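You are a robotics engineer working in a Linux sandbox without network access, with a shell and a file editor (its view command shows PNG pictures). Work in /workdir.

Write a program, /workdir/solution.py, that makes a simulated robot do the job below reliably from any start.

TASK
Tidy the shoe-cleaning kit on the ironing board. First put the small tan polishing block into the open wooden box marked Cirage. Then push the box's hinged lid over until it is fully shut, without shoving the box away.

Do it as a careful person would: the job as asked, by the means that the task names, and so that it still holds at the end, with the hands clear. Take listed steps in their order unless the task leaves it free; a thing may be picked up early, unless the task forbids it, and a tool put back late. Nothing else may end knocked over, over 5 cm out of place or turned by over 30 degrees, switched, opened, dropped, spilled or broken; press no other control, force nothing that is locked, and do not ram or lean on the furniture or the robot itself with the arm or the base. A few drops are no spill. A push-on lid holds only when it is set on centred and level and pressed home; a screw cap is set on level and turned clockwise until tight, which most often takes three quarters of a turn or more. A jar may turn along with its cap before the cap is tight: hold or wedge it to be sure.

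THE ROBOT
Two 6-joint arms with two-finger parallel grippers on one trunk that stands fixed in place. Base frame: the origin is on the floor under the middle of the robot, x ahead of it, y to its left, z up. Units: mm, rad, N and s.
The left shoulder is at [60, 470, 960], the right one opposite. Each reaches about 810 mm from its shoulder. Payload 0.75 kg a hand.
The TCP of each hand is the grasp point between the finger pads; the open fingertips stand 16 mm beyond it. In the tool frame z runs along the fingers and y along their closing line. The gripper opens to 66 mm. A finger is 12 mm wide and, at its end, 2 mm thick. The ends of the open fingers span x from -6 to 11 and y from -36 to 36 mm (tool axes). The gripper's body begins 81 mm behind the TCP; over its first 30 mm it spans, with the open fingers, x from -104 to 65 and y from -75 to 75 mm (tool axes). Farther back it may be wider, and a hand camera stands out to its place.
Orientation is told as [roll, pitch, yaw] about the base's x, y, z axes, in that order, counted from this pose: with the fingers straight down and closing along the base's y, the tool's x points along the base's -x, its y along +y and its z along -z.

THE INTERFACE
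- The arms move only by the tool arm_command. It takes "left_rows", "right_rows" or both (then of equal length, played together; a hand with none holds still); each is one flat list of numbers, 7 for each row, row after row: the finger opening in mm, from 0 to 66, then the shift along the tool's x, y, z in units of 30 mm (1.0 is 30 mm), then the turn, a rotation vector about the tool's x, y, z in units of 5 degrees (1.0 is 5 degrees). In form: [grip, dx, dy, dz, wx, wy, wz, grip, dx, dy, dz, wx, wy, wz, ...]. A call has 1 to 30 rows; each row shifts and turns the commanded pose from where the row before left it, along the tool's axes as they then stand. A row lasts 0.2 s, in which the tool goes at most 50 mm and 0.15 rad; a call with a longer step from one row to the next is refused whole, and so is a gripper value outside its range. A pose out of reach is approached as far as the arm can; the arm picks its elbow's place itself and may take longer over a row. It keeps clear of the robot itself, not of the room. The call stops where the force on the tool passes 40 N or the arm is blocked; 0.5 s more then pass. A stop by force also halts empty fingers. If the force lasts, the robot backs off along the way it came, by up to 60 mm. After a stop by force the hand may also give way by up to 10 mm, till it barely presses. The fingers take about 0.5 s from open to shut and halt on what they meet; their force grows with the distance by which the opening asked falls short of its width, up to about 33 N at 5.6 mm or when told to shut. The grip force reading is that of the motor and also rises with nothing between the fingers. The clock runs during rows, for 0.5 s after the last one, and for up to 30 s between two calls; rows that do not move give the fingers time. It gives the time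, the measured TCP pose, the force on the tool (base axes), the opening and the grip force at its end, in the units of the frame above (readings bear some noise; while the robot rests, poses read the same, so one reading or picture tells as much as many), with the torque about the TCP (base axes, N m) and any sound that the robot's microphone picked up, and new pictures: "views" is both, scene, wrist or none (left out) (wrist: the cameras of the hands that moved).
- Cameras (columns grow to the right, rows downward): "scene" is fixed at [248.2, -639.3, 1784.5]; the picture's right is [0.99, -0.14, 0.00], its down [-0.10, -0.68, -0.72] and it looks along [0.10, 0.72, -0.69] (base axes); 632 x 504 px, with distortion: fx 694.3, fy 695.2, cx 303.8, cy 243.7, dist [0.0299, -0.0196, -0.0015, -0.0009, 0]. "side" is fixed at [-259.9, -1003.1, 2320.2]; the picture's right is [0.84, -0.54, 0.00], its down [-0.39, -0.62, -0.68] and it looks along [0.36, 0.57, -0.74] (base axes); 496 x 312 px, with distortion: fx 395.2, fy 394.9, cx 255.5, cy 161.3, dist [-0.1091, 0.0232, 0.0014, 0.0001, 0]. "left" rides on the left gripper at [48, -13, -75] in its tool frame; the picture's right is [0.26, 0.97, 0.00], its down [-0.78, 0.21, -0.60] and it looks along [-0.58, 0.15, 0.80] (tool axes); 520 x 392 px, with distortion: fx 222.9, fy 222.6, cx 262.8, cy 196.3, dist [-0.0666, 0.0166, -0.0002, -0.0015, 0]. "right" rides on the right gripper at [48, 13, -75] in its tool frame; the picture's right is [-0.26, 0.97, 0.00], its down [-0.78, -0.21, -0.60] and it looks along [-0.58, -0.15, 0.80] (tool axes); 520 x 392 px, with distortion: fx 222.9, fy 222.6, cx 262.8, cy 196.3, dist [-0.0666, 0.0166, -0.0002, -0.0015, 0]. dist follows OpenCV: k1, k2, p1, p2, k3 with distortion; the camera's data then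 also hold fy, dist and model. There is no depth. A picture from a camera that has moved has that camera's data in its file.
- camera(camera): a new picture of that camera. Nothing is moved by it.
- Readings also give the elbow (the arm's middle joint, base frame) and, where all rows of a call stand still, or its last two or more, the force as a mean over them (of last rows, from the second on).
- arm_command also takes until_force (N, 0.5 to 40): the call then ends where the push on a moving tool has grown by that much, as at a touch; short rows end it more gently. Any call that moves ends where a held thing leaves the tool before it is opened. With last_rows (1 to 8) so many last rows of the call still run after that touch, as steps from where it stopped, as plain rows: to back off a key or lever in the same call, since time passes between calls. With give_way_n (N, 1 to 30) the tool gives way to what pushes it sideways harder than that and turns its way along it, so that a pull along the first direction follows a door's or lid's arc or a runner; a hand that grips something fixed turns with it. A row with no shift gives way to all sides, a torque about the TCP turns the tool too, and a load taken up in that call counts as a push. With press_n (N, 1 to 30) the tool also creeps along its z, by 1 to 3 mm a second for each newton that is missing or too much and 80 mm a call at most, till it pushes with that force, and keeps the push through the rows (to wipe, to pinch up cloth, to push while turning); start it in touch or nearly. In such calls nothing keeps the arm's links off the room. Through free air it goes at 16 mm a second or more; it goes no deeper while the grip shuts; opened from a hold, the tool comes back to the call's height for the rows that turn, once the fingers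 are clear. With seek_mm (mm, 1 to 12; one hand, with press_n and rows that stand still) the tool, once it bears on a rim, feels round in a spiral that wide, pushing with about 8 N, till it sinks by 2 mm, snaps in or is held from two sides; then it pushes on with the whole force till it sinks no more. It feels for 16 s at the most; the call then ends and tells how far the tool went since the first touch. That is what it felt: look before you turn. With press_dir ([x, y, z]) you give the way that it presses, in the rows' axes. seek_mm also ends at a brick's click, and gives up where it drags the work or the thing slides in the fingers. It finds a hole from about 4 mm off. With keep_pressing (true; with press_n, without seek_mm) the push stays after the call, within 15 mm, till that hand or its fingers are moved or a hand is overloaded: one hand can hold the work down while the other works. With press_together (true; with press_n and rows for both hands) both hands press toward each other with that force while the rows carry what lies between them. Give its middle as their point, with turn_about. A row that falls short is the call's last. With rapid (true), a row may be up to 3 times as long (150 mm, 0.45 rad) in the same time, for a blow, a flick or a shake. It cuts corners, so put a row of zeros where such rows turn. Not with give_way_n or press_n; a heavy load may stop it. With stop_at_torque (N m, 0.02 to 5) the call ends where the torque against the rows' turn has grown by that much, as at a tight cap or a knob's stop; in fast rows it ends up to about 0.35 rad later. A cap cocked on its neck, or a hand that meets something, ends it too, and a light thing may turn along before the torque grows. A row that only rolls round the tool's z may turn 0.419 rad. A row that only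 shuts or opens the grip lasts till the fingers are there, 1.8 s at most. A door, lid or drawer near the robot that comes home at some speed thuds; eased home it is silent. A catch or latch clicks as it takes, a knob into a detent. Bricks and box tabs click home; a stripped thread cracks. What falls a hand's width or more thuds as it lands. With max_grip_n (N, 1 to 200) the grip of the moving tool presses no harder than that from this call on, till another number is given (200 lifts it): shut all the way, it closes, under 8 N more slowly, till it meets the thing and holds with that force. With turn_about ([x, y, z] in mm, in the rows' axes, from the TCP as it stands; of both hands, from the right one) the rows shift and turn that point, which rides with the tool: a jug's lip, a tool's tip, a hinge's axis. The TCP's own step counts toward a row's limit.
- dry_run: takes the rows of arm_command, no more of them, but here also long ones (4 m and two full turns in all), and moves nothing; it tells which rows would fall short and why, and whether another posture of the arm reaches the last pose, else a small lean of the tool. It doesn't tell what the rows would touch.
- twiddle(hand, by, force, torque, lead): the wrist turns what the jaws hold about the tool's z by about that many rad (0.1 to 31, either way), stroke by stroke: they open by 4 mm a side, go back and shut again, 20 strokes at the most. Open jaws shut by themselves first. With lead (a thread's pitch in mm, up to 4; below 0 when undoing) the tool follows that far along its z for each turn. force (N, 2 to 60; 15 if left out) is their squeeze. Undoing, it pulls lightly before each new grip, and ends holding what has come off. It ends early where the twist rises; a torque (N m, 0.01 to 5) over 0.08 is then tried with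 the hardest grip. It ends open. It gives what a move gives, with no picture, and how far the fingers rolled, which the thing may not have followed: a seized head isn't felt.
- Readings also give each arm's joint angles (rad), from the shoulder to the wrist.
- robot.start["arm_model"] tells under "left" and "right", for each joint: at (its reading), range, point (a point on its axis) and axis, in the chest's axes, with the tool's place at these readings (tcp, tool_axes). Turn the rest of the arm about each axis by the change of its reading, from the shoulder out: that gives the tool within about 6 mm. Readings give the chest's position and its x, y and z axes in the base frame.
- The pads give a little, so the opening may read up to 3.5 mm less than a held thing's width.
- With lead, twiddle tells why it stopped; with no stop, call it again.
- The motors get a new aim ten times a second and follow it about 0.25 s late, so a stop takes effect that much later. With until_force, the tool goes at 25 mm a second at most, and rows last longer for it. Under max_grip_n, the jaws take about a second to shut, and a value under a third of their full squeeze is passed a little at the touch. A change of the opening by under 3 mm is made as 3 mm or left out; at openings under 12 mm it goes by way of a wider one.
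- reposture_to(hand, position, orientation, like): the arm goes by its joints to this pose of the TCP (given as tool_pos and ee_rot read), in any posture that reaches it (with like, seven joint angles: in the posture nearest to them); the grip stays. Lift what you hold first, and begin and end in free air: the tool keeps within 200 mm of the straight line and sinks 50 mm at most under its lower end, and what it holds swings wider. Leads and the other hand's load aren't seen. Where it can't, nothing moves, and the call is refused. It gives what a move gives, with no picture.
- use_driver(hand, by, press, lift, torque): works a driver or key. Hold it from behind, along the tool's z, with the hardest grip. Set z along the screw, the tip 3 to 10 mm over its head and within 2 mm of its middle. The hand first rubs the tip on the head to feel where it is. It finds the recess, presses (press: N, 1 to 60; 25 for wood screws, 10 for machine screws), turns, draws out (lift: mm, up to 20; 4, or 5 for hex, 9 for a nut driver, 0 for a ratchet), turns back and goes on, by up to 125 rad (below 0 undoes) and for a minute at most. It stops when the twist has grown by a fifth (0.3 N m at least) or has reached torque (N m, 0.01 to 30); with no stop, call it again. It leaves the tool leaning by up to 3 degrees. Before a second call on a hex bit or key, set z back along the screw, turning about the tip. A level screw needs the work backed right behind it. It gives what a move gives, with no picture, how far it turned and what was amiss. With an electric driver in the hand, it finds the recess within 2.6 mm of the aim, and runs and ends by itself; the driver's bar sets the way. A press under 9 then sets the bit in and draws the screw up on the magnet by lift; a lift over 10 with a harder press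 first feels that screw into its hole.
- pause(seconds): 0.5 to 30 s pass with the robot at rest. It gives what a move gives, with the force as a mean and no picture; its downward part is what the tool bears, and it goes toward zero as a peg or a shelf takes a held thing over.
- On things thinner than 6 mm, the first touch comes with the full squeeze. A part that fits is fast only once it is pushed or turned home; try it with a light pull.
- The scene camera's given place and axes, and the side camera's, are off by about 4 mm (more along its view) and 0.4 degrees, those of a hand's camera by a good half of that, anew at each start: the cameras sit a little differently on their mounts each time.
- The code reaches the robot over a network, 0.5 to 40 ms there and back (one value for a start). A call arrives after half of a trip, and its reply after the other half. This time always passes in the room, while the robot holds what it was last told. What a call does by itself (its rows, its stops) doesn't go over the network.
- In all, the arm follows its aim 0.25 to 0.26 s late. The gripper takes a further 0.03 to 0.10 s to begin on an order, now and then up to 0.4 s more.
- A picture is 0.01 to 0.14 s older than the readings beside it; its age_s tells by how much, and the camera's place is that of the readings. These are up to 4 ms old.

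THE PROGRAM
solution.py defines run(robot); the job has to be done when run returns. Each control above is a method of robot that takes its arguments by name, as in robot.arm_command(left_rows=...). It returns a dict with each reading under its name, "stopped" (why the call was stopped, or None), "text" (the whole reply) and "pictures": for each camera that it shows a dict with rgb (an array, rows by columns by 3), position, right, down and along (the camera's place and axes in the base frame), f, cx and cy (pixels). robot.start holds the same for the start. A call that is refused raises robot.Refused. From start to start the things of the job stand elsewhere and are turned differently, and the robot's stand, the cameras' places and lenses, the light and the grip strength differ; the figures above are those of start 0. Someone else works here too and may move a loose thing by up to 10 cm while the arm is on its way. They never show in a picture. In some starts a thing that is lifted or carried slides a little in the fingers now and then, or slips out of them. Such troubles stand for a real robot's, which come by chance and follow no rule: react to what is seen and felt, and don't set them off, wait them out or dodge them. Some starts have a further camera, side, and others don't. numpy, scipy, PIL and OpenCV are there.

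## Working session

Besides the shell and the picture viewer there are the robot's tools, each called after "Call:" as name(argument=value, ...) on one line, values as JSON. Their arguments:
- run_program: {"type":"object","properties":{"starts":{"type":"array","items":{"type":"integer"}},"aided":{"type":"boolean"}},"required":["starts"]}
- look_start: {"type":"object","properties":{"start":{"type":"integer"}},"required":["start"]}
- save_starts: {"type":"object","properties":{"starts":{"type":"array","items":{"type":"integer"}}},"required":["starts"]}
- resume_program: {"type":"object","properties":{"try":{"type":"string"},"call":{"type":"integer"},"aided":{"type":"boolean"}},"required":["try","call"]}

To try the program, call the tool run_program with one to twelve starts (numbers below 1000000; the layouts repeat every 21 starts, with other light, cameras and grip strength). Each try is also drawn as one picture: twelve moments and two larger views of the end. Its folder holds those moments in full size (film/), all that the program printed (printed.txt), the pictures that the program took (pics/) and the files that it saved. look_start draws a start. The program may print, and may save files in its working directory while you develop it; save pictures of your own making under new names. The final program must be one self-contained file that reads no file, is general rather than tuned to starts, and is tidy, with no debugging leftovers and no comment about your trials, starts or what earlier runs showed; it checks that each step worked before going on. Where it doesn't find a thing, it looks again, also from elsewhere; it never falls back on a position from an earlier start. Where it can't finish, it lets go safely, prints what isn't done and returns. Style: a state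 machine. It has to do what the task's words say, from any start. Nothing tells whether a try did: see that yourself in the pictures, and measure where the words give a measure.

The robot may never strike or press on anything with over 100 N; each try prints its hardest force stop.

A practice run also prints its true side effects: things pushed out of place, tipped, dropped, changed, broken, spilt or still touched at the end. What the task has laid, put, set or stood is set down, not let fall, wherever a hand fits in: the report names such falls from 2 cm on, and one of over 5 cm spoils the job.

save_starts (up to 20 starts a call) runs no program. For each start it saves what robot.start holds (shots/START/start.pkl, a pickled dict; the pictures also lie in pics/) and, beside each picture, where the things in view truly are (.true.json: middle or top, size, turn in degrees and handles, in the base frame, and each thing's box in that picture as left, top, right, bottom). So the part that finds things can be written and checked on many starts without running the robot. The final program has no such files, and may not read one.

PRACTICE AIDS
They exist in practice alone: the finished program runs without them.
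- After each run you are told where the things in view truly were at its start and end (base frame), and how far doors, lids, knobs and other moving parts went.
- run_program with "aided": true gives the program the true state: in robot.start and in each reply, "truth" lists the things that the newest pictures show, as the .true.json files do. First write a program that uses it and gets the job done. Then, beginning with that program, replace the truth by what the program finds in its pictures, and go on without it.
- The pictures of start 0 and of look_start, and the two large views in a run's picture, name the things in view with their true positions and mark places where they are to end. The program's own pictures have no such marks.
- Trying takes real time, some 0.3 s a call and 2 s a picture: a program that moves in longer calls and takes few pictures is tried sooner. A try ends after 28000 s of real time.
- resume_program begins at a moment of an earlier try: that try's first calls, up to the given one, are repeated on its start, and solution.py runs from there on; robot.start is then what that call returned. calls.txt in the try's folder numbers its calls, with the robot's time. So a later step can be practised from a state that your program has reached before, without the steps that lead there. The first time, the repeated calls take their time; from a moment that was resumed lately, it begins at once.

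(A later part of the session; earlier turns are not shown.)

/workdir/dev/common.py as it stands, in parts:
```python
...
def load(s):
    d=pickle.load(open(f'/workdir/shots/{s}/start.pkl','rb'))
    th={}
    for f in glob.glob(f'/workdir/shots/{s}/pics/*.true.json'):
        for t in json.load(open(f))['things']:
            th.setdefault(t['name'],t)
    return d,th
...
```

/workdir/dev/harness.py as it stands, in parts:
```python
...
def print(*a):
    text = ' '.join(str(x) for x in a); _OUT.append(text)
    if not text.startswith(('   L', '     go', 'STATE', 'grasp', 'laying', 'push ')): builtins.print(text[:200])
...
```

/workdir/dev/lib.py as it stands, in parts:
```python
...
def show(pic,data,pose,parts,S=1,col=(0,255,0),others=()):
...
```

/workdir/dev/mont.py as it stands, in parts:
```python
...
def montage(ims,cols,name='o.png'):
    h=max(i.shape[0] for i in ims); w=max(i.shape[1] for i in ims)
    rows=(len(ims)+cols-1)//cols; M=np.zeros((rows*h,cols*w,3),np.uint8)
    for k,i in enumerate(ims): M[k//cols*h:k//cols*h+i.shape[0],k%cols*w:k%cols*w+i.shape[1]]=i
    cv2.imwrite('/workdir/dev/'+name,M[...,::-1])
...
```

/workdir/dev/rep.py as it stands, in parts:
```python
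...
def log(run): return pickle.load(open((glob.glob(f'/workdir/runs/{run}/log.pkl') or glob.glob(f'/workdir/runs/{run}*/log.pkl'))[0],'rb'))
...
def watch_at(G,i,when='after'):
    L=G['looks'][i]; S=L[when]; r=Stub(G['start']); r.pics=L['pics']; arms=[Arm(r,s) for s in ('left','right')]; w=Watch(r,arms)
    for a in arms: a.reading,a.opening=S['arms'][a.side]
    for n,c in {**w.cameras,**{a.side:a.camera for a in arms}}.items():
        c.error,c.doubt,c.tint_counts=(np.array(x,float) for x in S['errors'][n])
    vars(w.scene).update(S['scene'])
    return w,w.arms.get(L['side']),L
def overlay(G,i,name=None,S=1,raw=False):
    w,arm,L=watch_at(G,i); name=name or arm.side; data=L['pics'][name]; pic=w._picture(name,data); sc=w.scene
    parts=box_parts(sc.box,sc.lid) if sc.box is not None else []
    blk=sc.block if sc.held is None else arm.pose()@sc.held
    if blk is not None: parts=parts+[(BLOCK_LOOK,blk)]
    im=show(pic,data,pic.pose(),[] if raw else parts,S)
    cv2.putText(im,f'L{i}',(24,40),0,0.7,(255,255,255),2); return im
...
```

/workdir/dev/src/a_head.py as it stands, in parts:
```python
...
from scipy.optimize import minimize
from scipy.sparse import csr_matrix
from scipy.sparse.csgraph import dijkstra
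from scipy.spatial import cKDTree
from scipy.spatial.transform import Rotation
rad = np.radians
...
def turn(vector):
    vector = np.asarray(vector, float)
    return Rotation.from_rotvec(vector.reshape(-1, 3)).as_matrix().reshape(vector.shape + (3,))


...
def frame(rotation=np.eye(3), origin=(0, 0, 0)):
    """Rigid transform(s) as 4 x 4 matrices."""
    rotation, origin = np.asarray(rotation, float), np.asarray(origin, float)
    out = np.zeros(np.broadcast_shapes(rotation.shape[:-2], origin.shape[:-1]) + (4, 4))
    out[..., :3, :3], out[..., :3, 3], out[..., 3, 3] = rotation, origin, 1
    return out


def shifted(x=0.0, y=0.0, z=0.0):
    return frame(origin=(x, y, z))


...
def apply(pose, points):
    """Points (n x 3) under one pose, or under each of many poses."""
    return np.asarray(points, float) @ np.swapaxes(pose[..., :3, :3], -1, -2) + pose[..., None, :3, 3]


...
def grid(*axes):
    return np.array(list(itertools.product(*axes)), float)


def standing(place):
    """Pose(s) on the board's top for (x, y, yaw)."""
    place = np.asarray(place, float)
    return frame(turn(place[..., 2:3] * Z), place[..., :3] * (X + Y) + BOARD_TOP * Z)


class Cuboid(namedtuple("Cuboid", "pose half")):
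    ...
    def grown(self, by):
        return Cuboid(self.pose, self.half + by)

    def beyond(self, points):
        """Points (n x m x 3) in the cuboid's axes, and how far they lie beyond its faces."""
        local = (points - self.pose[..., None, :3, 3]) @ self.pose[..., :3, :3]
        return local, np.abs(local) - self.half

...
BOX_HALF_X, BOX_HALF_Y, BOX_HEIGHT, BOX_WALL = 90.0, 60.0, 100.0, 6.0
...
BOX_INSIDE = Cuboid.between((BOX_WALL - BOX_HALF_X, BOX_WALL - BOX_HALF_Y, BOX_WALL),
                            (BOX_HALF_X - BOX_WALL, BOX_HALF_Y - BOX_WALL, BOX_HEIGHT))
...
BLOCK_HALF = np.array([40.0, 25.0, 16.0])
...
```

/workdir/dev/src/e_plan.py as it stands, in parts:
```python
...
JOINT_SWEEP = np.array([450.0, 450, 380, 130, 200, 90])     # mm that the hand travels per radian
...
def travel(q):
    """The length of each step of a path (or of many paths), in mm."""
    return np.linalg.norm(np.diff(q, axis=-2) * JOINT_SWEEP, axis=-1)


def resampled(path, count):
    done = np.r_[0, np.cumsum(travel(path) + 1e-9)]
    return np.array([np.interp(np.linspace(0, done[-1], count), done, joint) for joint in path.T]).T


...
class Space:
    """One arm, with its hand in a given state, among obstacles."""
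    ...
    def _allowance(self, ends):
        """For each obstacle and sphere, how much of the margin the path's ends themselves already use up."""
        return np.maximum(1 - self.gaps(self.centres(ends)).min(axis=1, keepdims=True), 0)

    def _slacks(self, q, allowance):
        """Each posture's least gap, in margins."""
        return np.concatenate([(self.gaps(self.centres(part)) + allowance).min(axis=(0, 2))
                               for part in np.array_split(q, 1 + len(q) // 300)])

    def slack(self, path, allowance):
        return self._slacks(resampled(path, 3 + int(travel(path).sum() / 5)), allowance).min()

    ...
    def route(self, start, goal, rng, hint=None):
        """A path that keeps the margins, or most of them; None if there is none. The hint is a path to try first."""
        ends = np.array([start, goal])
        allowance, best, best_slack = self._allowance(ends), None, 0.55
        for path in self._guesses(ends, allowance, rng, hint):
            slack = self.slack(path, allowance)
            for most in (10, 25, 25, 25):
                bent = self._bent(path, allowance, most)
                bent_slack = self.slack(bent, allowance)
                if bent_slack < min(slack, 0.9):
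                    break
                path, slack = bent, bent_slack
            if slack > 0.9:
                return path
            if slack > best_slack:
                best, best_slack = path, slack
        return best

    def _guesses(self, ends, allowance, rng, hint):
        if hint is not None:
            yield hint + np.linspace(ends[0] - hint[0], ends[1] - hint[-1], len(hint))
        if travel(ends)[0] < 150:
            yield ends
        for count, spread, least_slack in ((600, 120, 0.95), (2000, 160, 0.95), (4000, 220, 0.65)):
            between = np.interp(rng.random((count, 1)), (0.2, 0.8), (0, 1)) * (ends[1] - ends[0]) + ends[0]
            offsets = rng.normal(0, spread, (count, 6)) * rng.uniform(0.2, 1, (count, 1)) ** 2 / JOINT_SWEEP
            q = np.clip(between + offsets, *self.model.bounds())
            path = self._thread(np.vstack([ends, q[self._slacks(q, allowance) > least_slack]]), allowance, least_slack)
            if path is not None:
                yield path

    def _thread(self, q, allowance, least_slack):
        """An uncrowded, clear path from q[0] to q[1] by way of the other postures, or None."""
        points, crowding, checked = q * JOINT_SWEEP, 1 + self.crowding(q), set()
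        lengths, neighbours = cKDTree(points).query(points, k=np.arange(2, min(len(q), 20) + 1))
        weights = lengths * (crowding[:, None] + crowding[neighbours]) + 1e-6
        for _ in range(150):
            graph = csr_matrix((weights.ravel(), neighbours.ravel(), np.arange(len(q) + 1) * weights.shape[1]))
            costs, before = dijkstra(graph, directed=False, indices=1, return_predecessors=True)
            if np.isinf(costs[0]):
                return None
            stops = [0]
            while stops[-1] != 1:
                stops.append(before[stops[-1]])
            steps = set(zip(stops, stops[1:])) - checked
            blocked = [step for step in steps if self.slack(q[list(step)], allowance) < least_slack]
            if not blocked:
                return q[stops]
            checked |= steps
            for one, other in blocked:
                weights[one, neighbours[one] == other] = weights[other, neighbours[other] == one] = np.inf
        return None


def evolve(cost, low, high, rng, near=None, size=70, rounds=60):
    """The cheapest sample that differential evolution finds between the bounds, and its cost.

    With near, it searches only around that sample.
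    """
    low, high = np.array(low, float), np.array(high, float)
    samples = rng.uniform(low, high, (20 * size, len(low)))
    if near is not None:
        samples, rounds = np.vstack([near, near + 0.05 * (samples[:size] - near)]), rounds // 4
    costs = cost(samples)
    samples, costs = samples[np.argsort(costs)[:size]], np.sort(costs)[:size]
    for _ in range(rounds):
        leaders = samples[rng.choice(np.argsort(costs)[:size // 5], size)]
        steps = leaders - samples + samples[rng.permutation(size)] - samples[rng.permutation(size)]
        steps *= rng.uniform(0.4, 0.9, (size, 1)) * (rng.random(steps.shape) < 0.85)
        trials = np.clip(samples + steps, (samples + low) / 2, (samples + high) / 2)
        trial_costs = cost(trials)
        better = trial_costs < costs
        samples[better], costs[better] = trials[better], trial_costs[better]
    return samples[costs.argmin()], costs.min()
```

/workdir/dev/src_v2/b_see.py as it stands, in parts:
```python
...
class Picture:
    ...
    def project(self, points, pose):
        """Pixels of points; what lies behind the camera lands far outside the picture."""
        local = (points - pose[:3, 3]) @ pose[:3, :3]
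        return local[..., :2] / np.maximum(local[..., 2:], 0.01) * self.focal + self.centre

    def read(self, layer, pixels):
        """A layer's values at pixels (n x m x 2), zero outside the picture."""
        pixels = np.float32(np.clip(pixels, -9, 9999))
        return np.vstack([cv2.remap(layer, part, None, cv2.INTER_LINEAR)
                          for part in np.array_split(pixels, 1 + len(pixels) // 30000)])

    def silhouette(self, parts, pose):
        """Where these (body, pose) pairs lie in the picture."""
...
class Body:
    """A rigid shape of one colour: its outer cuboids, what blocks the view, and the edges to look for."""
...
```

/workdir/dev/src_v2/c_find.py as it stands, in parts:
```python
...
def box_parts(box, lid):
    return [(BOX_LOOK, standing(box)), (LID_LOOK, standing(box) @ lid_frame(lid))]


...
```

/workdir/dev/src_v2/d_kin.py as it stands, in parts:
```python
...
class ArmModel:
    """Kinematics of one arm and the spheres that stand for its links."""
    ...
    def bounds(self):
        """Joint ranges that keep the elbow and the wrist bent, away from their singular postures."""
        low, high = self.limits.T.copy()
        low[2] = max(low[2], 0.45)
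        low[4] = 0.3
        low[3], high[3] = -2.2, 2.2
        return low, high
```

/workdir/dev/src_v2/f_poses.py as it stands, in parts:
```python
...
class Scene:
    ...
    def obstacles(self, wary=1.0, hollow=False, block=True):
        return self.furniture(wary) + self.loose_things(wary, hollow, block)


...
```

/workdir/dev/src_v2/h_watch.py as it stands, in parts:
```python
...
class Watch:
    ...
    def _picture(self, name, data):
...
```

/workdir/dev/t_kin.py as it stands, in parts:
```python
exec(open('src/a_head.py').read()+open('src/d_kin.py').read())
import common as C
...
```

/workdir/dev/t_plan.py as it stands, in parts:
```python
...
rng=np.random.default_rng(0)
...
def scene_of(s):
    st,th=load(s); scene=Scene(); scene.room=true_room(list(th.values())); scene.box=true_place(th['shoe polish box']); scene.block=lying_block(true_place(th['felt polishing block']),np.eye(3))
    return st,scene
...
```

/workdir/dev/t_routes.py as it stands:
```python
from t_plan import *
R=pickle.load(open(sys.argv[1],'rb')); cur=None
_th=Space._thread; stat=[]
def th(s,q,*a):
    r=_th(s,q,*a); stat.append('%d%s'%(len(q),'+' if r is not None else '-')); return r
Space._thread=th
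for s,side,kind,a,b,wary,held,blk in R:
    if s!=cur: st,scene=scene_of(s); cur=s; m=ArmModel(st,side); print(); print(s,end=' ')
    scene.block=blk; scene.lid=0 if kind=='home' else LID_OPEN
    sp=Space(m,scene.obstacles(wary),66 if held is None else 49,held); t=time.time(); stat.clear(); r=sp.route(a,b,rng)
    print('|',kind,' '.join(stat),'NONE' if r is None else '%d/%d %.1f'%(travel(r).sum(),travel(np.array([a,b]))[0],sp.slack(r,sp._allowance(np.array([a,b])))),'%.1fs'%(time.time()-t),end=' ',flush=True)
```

```bash
cd /workdir/dev; python - <<'EOF'
p='src/e_plan.py'; s=open(p).read()
a=s.index("    def _guesses"); b=s.index("def evolve(")
s=s[:a]+'''    def _guesses(self, ends, allowance, rng, hint):
        if hint is not None:
            yield hint + np.linspace(ends[0] - hint[0], ends[1] - hint[-1], len(hint))
        if travel(ends)[0] < 150 or self.slack(ends, allowance) > 1:
            yield ends
        for least_slack in (0.95, 0.65):
            path = self._explore(ends, allowance, least_slack, rng)
            if path is not None:
                yield self._shortened(path, allowance, least_slack)

    def _explore(self, ends, allowance, least_slack, rng, rays=40):
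        """Grows a tree of clear, straight steps from each end; gives the path where they meet, or None."""
        trees, parents = [ends[:1], ends[1:]], [[0], [0]]
        for turn_of in np.arange(50) % 2:
            tree, other = trees[turn_of], trees[1 - turn_of]
            finder = cKDTree(tree * JOINT_SWEEP)
            meeting = np.argsort(finder.query(other * JOINT_SWEEP)[0] * rng.uniform(1, 2, len(other)))[:rays // 4]
            wandering = tree[rng.integers(len(tree), size=rays)] + rng.normal(0, 50, (rays, 6)) / JOINT_SWEEP
            aims = np.vstack([other[meeting], np.clip(wandering, *self.model.bounds())])
            lengths, sources = finder.query(aims * JOINT_SWEEP)
            tips, done, going = tree[sources], np.zeros(len(aims)), np.arange(len(aims))
            while len(going):
                shares = np.minimum((done[going] + np.arange(5, 21, 5)[:, None]) / (lengths[going] + 1e-6), 1)[..., None]
                q = tree[sources[going]] * (1 - shares) + aims[going] * shares
                clear = np.all(self._slacks(q.reshape(-1, 6), allowance).reshape(4, -1) > least_slack, axis=0)
                going = going[clear]
                tips[going], done[going] = q[-1, clear], done[going] + 20
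                going = going[done[going] < lengths[going]]
            for ray in np.flatnonzero(done[:len(meeting)] >= lengths[:len(meeting)]):
                halves = [branch(tree, parents[turn_of], sources[ray]), branch(other, parents[1 - turn_of], meeting[ray])]
                return np.vstack([halves[turn_of][::-1], halves[1 - turn_of]])
            trees[turn_of] = np.vstack([tree, tips[done > 0]])
            parents[turn_of] += list(sources[done > 0])
        return None

    def _shortened(self, path, allowance, least_slack):
        path, kept = resampled(path, 24), [0]
        while kept[-1] < len(path) - 1:
            kept.append(next((end for end in range(len(path) - 1, kept[-1] + 1, -2)
                              if self.slack(path[[kept[-1], end]], allowance) > least_slack), kept[-1] + 1))
        return path[kept]


def branch(tree, parents, node):
    """The postures from a node back to the tree's root."""
    nodes = [node]
    while nodes[-1]:
        nodes.append(parents[nodes[-1]])
    return tree[nodes]


'''+s[b:]
s=s.replace('''        path, kept = resampled(path, 24), [0]
''','''        path, kept = np.vstack([np.linspace(*step, 2, endpoint=False) for step in zip(path, path[1:])] + [path[-1]]), [0]
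''')
s=s.replace("for most in (10, 25, 25, 25):","for most in (8, 20, 30, 30, 30):")
open(p,'w').write(s)
p='src/a_head.py'; s=open(p).read()
s=s.replace("from scipy.sparse import csr_matrix\nfrom scipy.sparse.csgraph import dijkstra\n","")
open(p,'w').write(s)
s=open('t_routes.py').read()
s=s.replace("_th=Space._thread","_th=Space._explore").replace("Space._thread=th","Space._explore=th").replace("r=_th(s,q,*a); stat.append('%d%s'%(len(q),'+' if r is not None else '-'))","t=time.time(); r=_th(s,q,*a); stat.append('(%.1f%s)'%(time.time()-t,'' if r is not None else '-'))")
open('t_routes.py','w').write(s)
EOF
export OMP_NUM_THREADS=1; (python t_routes.py r0.pkl > a.txt &  python t_routes.py r1.pkl > b.txt; wait); cat a.txt b.txt
```

```text
0 | view  714/692 3.2 1.1s | pre  329/308 1.3 0.5s | carry (0.2) 496/322 1.3 1.4s | push (0.0) 373/290 1.6 0.7s | home  658/639 4.4 0.7s 
2 | view  551/509 1.5 0.8s | pre  410/401 2.5 0.4s | carry (0.1) 501/391 2.2 1.3s | push (0.1) 511/374 1.6 0.9s | home (0.1) 451/395 2.1 0.6s 
4 | view  858/834 3.2 1.2s | pre  337/335 2.9 0.2s | carry (0.0) 213/177 2.1 0.4s | push (0.0) 550/364 1.0 1.1s | home (0.0) 525/501 3.1 0.7s 
6 | view  498/478 1.9 0.7s | pre (0.0) 739/708 1.0 1.4s | carry (0.2) 520/267 1.0 1.3s | push (0.2) 434/248 1.0 0.3s | home  350/336 2.7 0.2s 
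8 | view  734/724 3.2 0.8s | pre  401/389 2.1 0.3s | carry (0.1) 567/442 2.2 1.0s | push (0.1) 333/240 1.6 0.6s | home  612/595 4.4 0.6s 
10 | view (0.0) 354/325 1.0 0.5s | pre  262/260 2.8 0.2s | carry (0.0) 269/238 2.2 0.6s | push (0.1) 1033/724 1.0 0.5s | home (0.1) 835/722 1.0 1.4s 
12 | view (0.1) 536/494 1.0 0.9s | pre  275/272 2.9 0.2s | carry (0.1) 195/171 2.3 0.5s | push (0.3) 713/616 1.2 1.5s | home (0.0) 605/530 1.0 1.1s 
14 | view  654/636 3.2 0.6s | pre  306/306 2.9 0.1s | carry (0.0) 271/237 2.1 0.4s | push (0.1) 567/480 1.3 1.1s | home  471/455 4.4 0.5s 
16 | view (0.4) 1067/809 1.8 2.1s | pre (0.2) 877/716 2.4 2.1s | carry (0.3) 729/520 2.2 2.0s | push (0.1) 624/440 1.6 1.4s | home  323/311 2.5 0.2s 
18 | view (0.0) 429/384 1.0 0.7s | pre  306/303 2.9 0.2s | carry (0.1) 545/428 2.1 1.3s | push (0.0) 290/206 1.7 0.6s | home (0.0) 391/342 1.0 0.7s 
20 | view  406/404 4.8 0.2s | pre (0.1) 492/424 1.0 1.1s | carry (0.2) 489/331 1.2 1.6s | push (0.1) 516/326 1.6 0.9s | home (0.1) 665/627 4.9 1.1s 
1 | view (0.0) 413/382 1.0 0.7s | pre  302/296 2.9 0.2s | carry (0.0) 184/152 2.3 0.4s | push (0.2) 663/579 1.7 1.1s | home (0.0) 612/555 1.0 0.9s 
3 | view  464/452 1.9 0.5s | pre  349/347 2.8 0.2s | carry (0.0) 306/270 2.0 0.5s | push (0.1) 452/330 1.6 0.7s | home  450/430 2.6 0.4s 
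5 | view (0.2) 875/597 1.5 1.6s | pre (0.1) 713/667 2.8 1.7s | carry (0.6) 948/623 1.8 2.5s | push (0.1) 729/537 1.6 1.6s | home (0.1) 462/406 2.2 0.5s 
7 | view  590/573 2.2 0.7s | pre  364/356 2.2 0.3s | carry (0.3) 704/579 2.2 1.4s | push (0.7-) (0.7-) NONE 1.4s | home  558/529 3.1 0.6s 
9 | view (0.0) 714/647 1.0 1.3s | pre  582/564 1.6 0.8s | carry (0.4) 567/347 1.0 1.9s | push (0.1) 369/252 1.0 0.7s | home (0.0) 434/368 1.0 0.6s 
11 | view (0.1) 404/355 1.0 0.5s | pre  274/262 1.9 0.3s | carry (0.1) 347/309 2.1 0.9s | push (0.1) 471/381 1.2 0.9s | home (0.1) 370/303 1.0 0.5s 
13 | view  886/845 3.2 1.4s | pre (0.1) 507/464 2.1 0.7s | carry (0.1) 279/239 1.9 0.5s | push (0.1) 315/261 1.6 0.6s | home  715/699 4.4 0.7s 
15 | view (0.0) 566/512 1.0 1.1s | pre  488/481 1.8 0.5s | carry (0.4) 723/458 1.1 1.9s | push (0.3) 563/284 1.1 1.4s | home (0.1) 503/425 1.0 0.9s 
17 | view (0.0) 440/419 1.0 0.6s | pre  200/200 2.9 0.0s | carry (0.1) 376/335 2.1 0.7s | push (0.1) 719/544 1.3 1.3s | home (0.1) 536/395 1.0 0.8s 
19 | view  368/353 1.6 0.3s | pre  233/231 2.4 0.2s | carry (0.0) 384/335 2.1 0.9s | push (0.1) 330/250 1.4 0.7s | home  385/372 2.2 0.3s 
```

```bash
cd /workdir/dev; python - <<'EOF'
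p='src/e_plan.py'; s=open(p).read()
s=s.replace("for turn_of in np.arange(50) % 2:","for turn_of in np.arange(160) % 2:")
s=s.replace("wandering = tree[rng.integers(len(tree), size=rays)] + rng.normal(0, 50, (rays, 6)) / JOINT_SWEEP",
"strays = rng.normal(0, rng.uniform(20, 160, (rays, 1)), (rays, 6)) / JOINT_SWEEP\n            wandering = tree[rng.integers(len(tree), size=rays)] + strays")
open(p,'w').write(s)
EOF
cat > t_routes2.py <<'EOF'
from t_plan import *
R=pickle.load(open(sys.argv[1],'rb')); cur=None
for s,side,kind,a,b,wary,held,blk in R:
    if kind not in('carry','push'): continue
    if s!=cur: st,scene=scene_of(s); cur=s; m=ArmModel(st,side); print(); print(s,end=' ')
    scene.block=blk
    sp=Space(m,scene.obstacles(wary),66 if held is None else 49,held); e=np.array([a,b]); al=sp._allowance(e); print(kind,end=' ')
    for k in range(5):
        t=time.time(); r=sp._explore(e,al,.95,rng); print('%.1f%s'%(time.time()-t,'NONE' if r is None else ''),end=' ',flush=True)
EOF
export OMP_NUM_THREADS=1; (python t_routes2.py r0.pkl > a.txt &  python t_routes2.py r1.pkl > b.txt; wait); cat a.txt b.txt
```

```text
0 carry 0.3 0.3 0.1 0.1 0.2 push 0.2 0.1 0.2 0.1 0.1 
2 carry 0.1 0.1 0.1 0.1 0.1 push 0.1 0.1 0.2 0.1 0.1 
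4 carry 0.1 0.1 0.1 0.1 0.1 push 0.1 0.1 0.1 0.1 0.1 
6 carry 0.5 0.5 0.7 0.2 0.2 push 0.5 0.3 0.1 0.3 0.2 
8 carry 0.1 0.0 0.1 0.5 0.1 push 0.2 0.1 0.0 0.0 0.2 
10 carry 0.1 0.1 0.1 0.1 0.1 push 0.1 0.2 0.6 0.3 0.2 
12 carry 0.1 0.1 0.1 0.1 0.1 push 0.1 0.2 0.1 0.2 0.2 
14 carry 0.1 0.1 0.1 0.1 0.1 push 0.2 0.2 0.2 0.1 0.1 
16 carry 0.2 0.3 0.2 0.4 0.3 push 0.3 0.1 0.1 0.2 0.1 
18 carry 0.1 0.3 0.1 0.1 0.1 push 0.1 0.1 0.1 0.2 0.1 
20 carry 0.1 0.1 0.2 0.2 0.2 push 0.1 0.1 0.1 0.2 0.1 
1 carry 0.1 0.1 0.1 0.1 0.1 push 0.1 0.1 0.2 0.1 0.3 
3 carry 0.1 0.1 0.1 0.1 0.1 push 0.1 0.1 0.2 0.1 0.1 
5 carry 0.2 0.3 0.5 0.4 1.7 push 1.2 0.3 0.4 0.1 0.2 
7 carry 0.3 0.2 0.1 0.3 0.1 push 0.5 0.5 1.1 0.7 0.7 
9 carry 0.2 0.2 0.2 0.5 0.3 push 0.1 0.3 0.2 0.2 0.5 
11 carry 0.1 0.1 0.1 0.1 0.1 push 0.1 0.1 0.1 0.1 0.1 
13 carry 0.0 0.0 0.1 0.0 0.0 push 0.1 0.1 0.0 0.1 0.1 
15 carry 0.2 0.3 0.4 0.3 0.1 push 0.3 0.3 0.2 0.2 0.3 
17 carry 0.1 0.1 0.1 0.1 0.1 push 0.5 0.1 0.1 0.1 0.3 
19 carry 0.1 0.0 0.1 0.1 0.1 push 0.1 0.1 0.1 0.1 0.1 
```

```bash
cd /workdir/dev; cat > t_in.py <<'EOF'
from rep import *
runs=['006_start2']+['007_start%s'%s for s in (0,3,9,10,13,14,19,20)]
ims=[]
for r in runs:
    G=log(r); i=[k for k,L in enumerate(G['looks']) if L['after']['scene']['stowed']][1]
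    im=overlay(G,i,raw=True); ims.append(cv2.resize(im,None,fx=.75,fy=.75,interpolation=cv2.INTER_AREA))
montage(ims,3)
EOF
python t_in.py
```

```text
(no output)
```

View /workdir/dev/o.png

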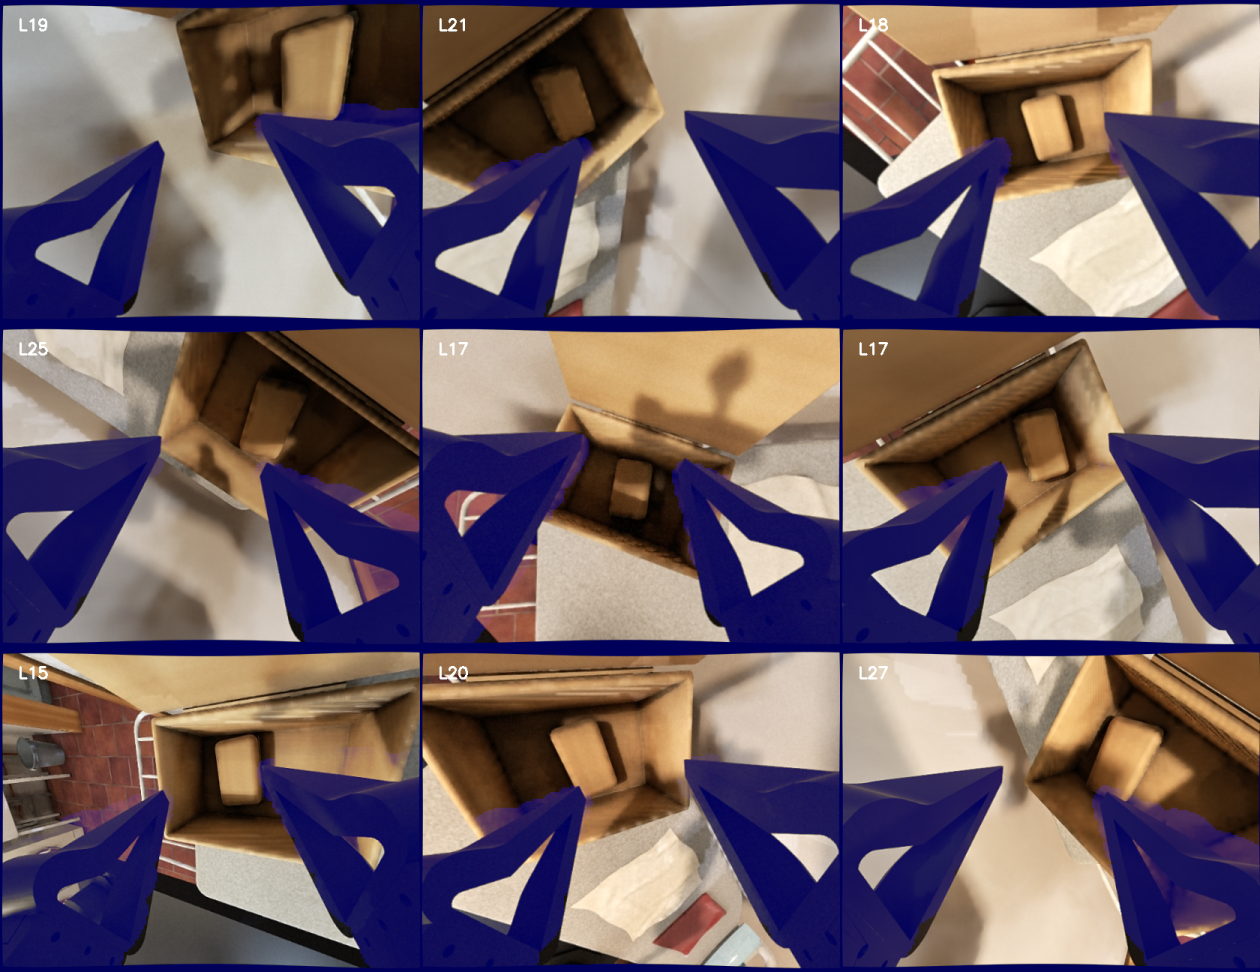

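```bash
cd /workdir/dev; cat >> src/c_find.py <<'EOF'


def block_shows_in_box(picture, box, lid):
    """How clearly (up to 1) a patch of the block's size stands out brighter from the box's floor."""
    places = grid(np.arange(-58, 59, 3), np.arange(-28, 29, 3), rad(np.arange(0, 180, 6)))
    tops = frame(turn(places[:, 2:] * Z), places * (X + Y) + (BOX_WALL + 2 * BLOCK_HALF[2] - 2) * Z)
    corners = apply(tops, grid((-36, 36), (-21, 21), [0]))
    tops = standing(box) @ tops[np.all(BOX_INSIDE.beyond(corners)[1] < 0, axis=(1, 2))]
    pose, rim = picture.pose(), Cuboid(shifted(z=BOX_HEIGHT), BOX_INSIDE.half * (X + Y))
    opening = picture.silhouette([(Body("tan", [rim.grown(0.1)], 6), standing(box))], pose)
    seen = picture.seen * opening * (1 - picture.silhouette(box_parts(box, lid)[1:], pose))

    def outline(grown):
        x, y = BLOCK_HALF[:2] + grown
        points = np.vstack([grid(np.linspace(-30, 30, 7), (-y, y), [0]), grid((-x, x), np.linspace(-16, 16, 5), [0])])
        pixels = picture.project(apply(tops, points), pose)
        return picture.read(picture.layers["light"], pixels), picture.read(seen, pixels) > 0.99

    (inner, inner_seen), (outer, outer_seen) = outline(-6), outline(3)
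    return np.mean(np.tanh((inner - outer) / 0.25) * inner_seen * outer_seen, axis=1).max()
EOF
cat > t_in2.py <<'EOF'
from rep import *
runs=['006_start2']+['007_start%s'%s for s in (0,3,9,10,13,14,19,20)]
for r in runs:
    G=log(r); out={0:[],1:[]}; t=time.time()
    for i,L in enumerate(G['looks'][:45]):
        if not i or L['after']['scene']['lid']<1.5: continue
        w,arm,L=watch_at(G,i); sc=w.scene
        if sc.held is not None: continue
        v=[block_shows_in_box(w._picture(n,d),sc.box,sc.lid) for n,d in L['pics'].items() if n!='side']
        out[int(sc.stowed)].append('/'.join('%.0f'%(100*x) for x in v))
    print(r,'\n  empty',' '.join(out[0]),'\n  full ',' '.join(out[1][:8]))
EOF
python t_in2.py
```

```text
006_start2 
  empty 31/13 6/9 3/10 0/12 0/14 0/11 
  full  78/10 73/20 89/17 86/27 4/26 69/21 20/16 0/11
007_start0 
  empty 49/58 42/58 0/63 0/63 0/63 0/61 
  full  92/32 94/67 79/78 57/80 0/81 12/79
007_start3 
  empty 30/16 17/17 0/0 0/0 
  full  97/24 99/33 52/33 48/32 29/15 9/0 18/0 0/0
007_start9 
  empty 0/35 0/28 23/27 7/17 0/26 0/24 0/25 0/20 
  full  84/27 87/37 23/38 0/31 0/17 0/8 0/24 0/42
007_start10 
  empty 0/47 0/47 0/44 0/46 0/47 
  full  93/29 100/53 100/53 100/54 100/54 99/54 99/54 98/55
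007_start13 
  empty 44/26 52/0 15/4 0/30 0/27 0/24 
  full  82/11 99/4 99/0 99/10 15/37 0/55 0/54
007_start14 
  empty 27/30 23/35 0/47 0/47 0/50 
  full  94/4 91/4 51/0 0/0 0/22 55/18 61/70 4/70
007_start19 
  empty 28/26 21/25 0/35 0/35 0/24 21/26 0/27 0/25 0/26 
  full  93/16 91/42 100/42 98/43 29/43 0/11 0/0
007_start20 
  empty 38/46 0/38 0/64 0/55 0/55 0/64 0/64 0/64 0/64 0/64 
  full  83/24 89/52 87/66 91/96 7/97 0/97 0/97 0/97
```

```bash
cd /workdir/dev; cat > t_blk.py <<'EOF'
from rep import *
ims=[]
for r,i,n in (('007_start20',4,'left'),('007_start20',8,'left'),('007_start20',14,'scene'),('007_start10',9,'scene'),('007_start10',2,'left'),('007_start20',16,'side')):
    G=log(r); w,arm,L=watch_at(G,i); sc=w.scene; data=L['pics'][n]; pic=w._picture(n,data); pic.seen[:]=1
    blk=sc.block if sc.held is None else arm.pose()@sc.held; pose=pic.pose(); d=np.linalg.norm(blk[:3,3]-pose[:3,3]); S=max(1,round(3.2*d/pic.focal[0]))
    im=show(pic,data,pose,[],S); u,v=(pic.project(blk[:3,3][None],pose)[0]*S).astype(int); h=200
    ims.append(np.pad(im,((h,h),(h,h),(0,0)))[v:v+2*h,u:u+2*h])
montage(ims,3)
EOF
python t_blk.py
```

```text
(no output)
```

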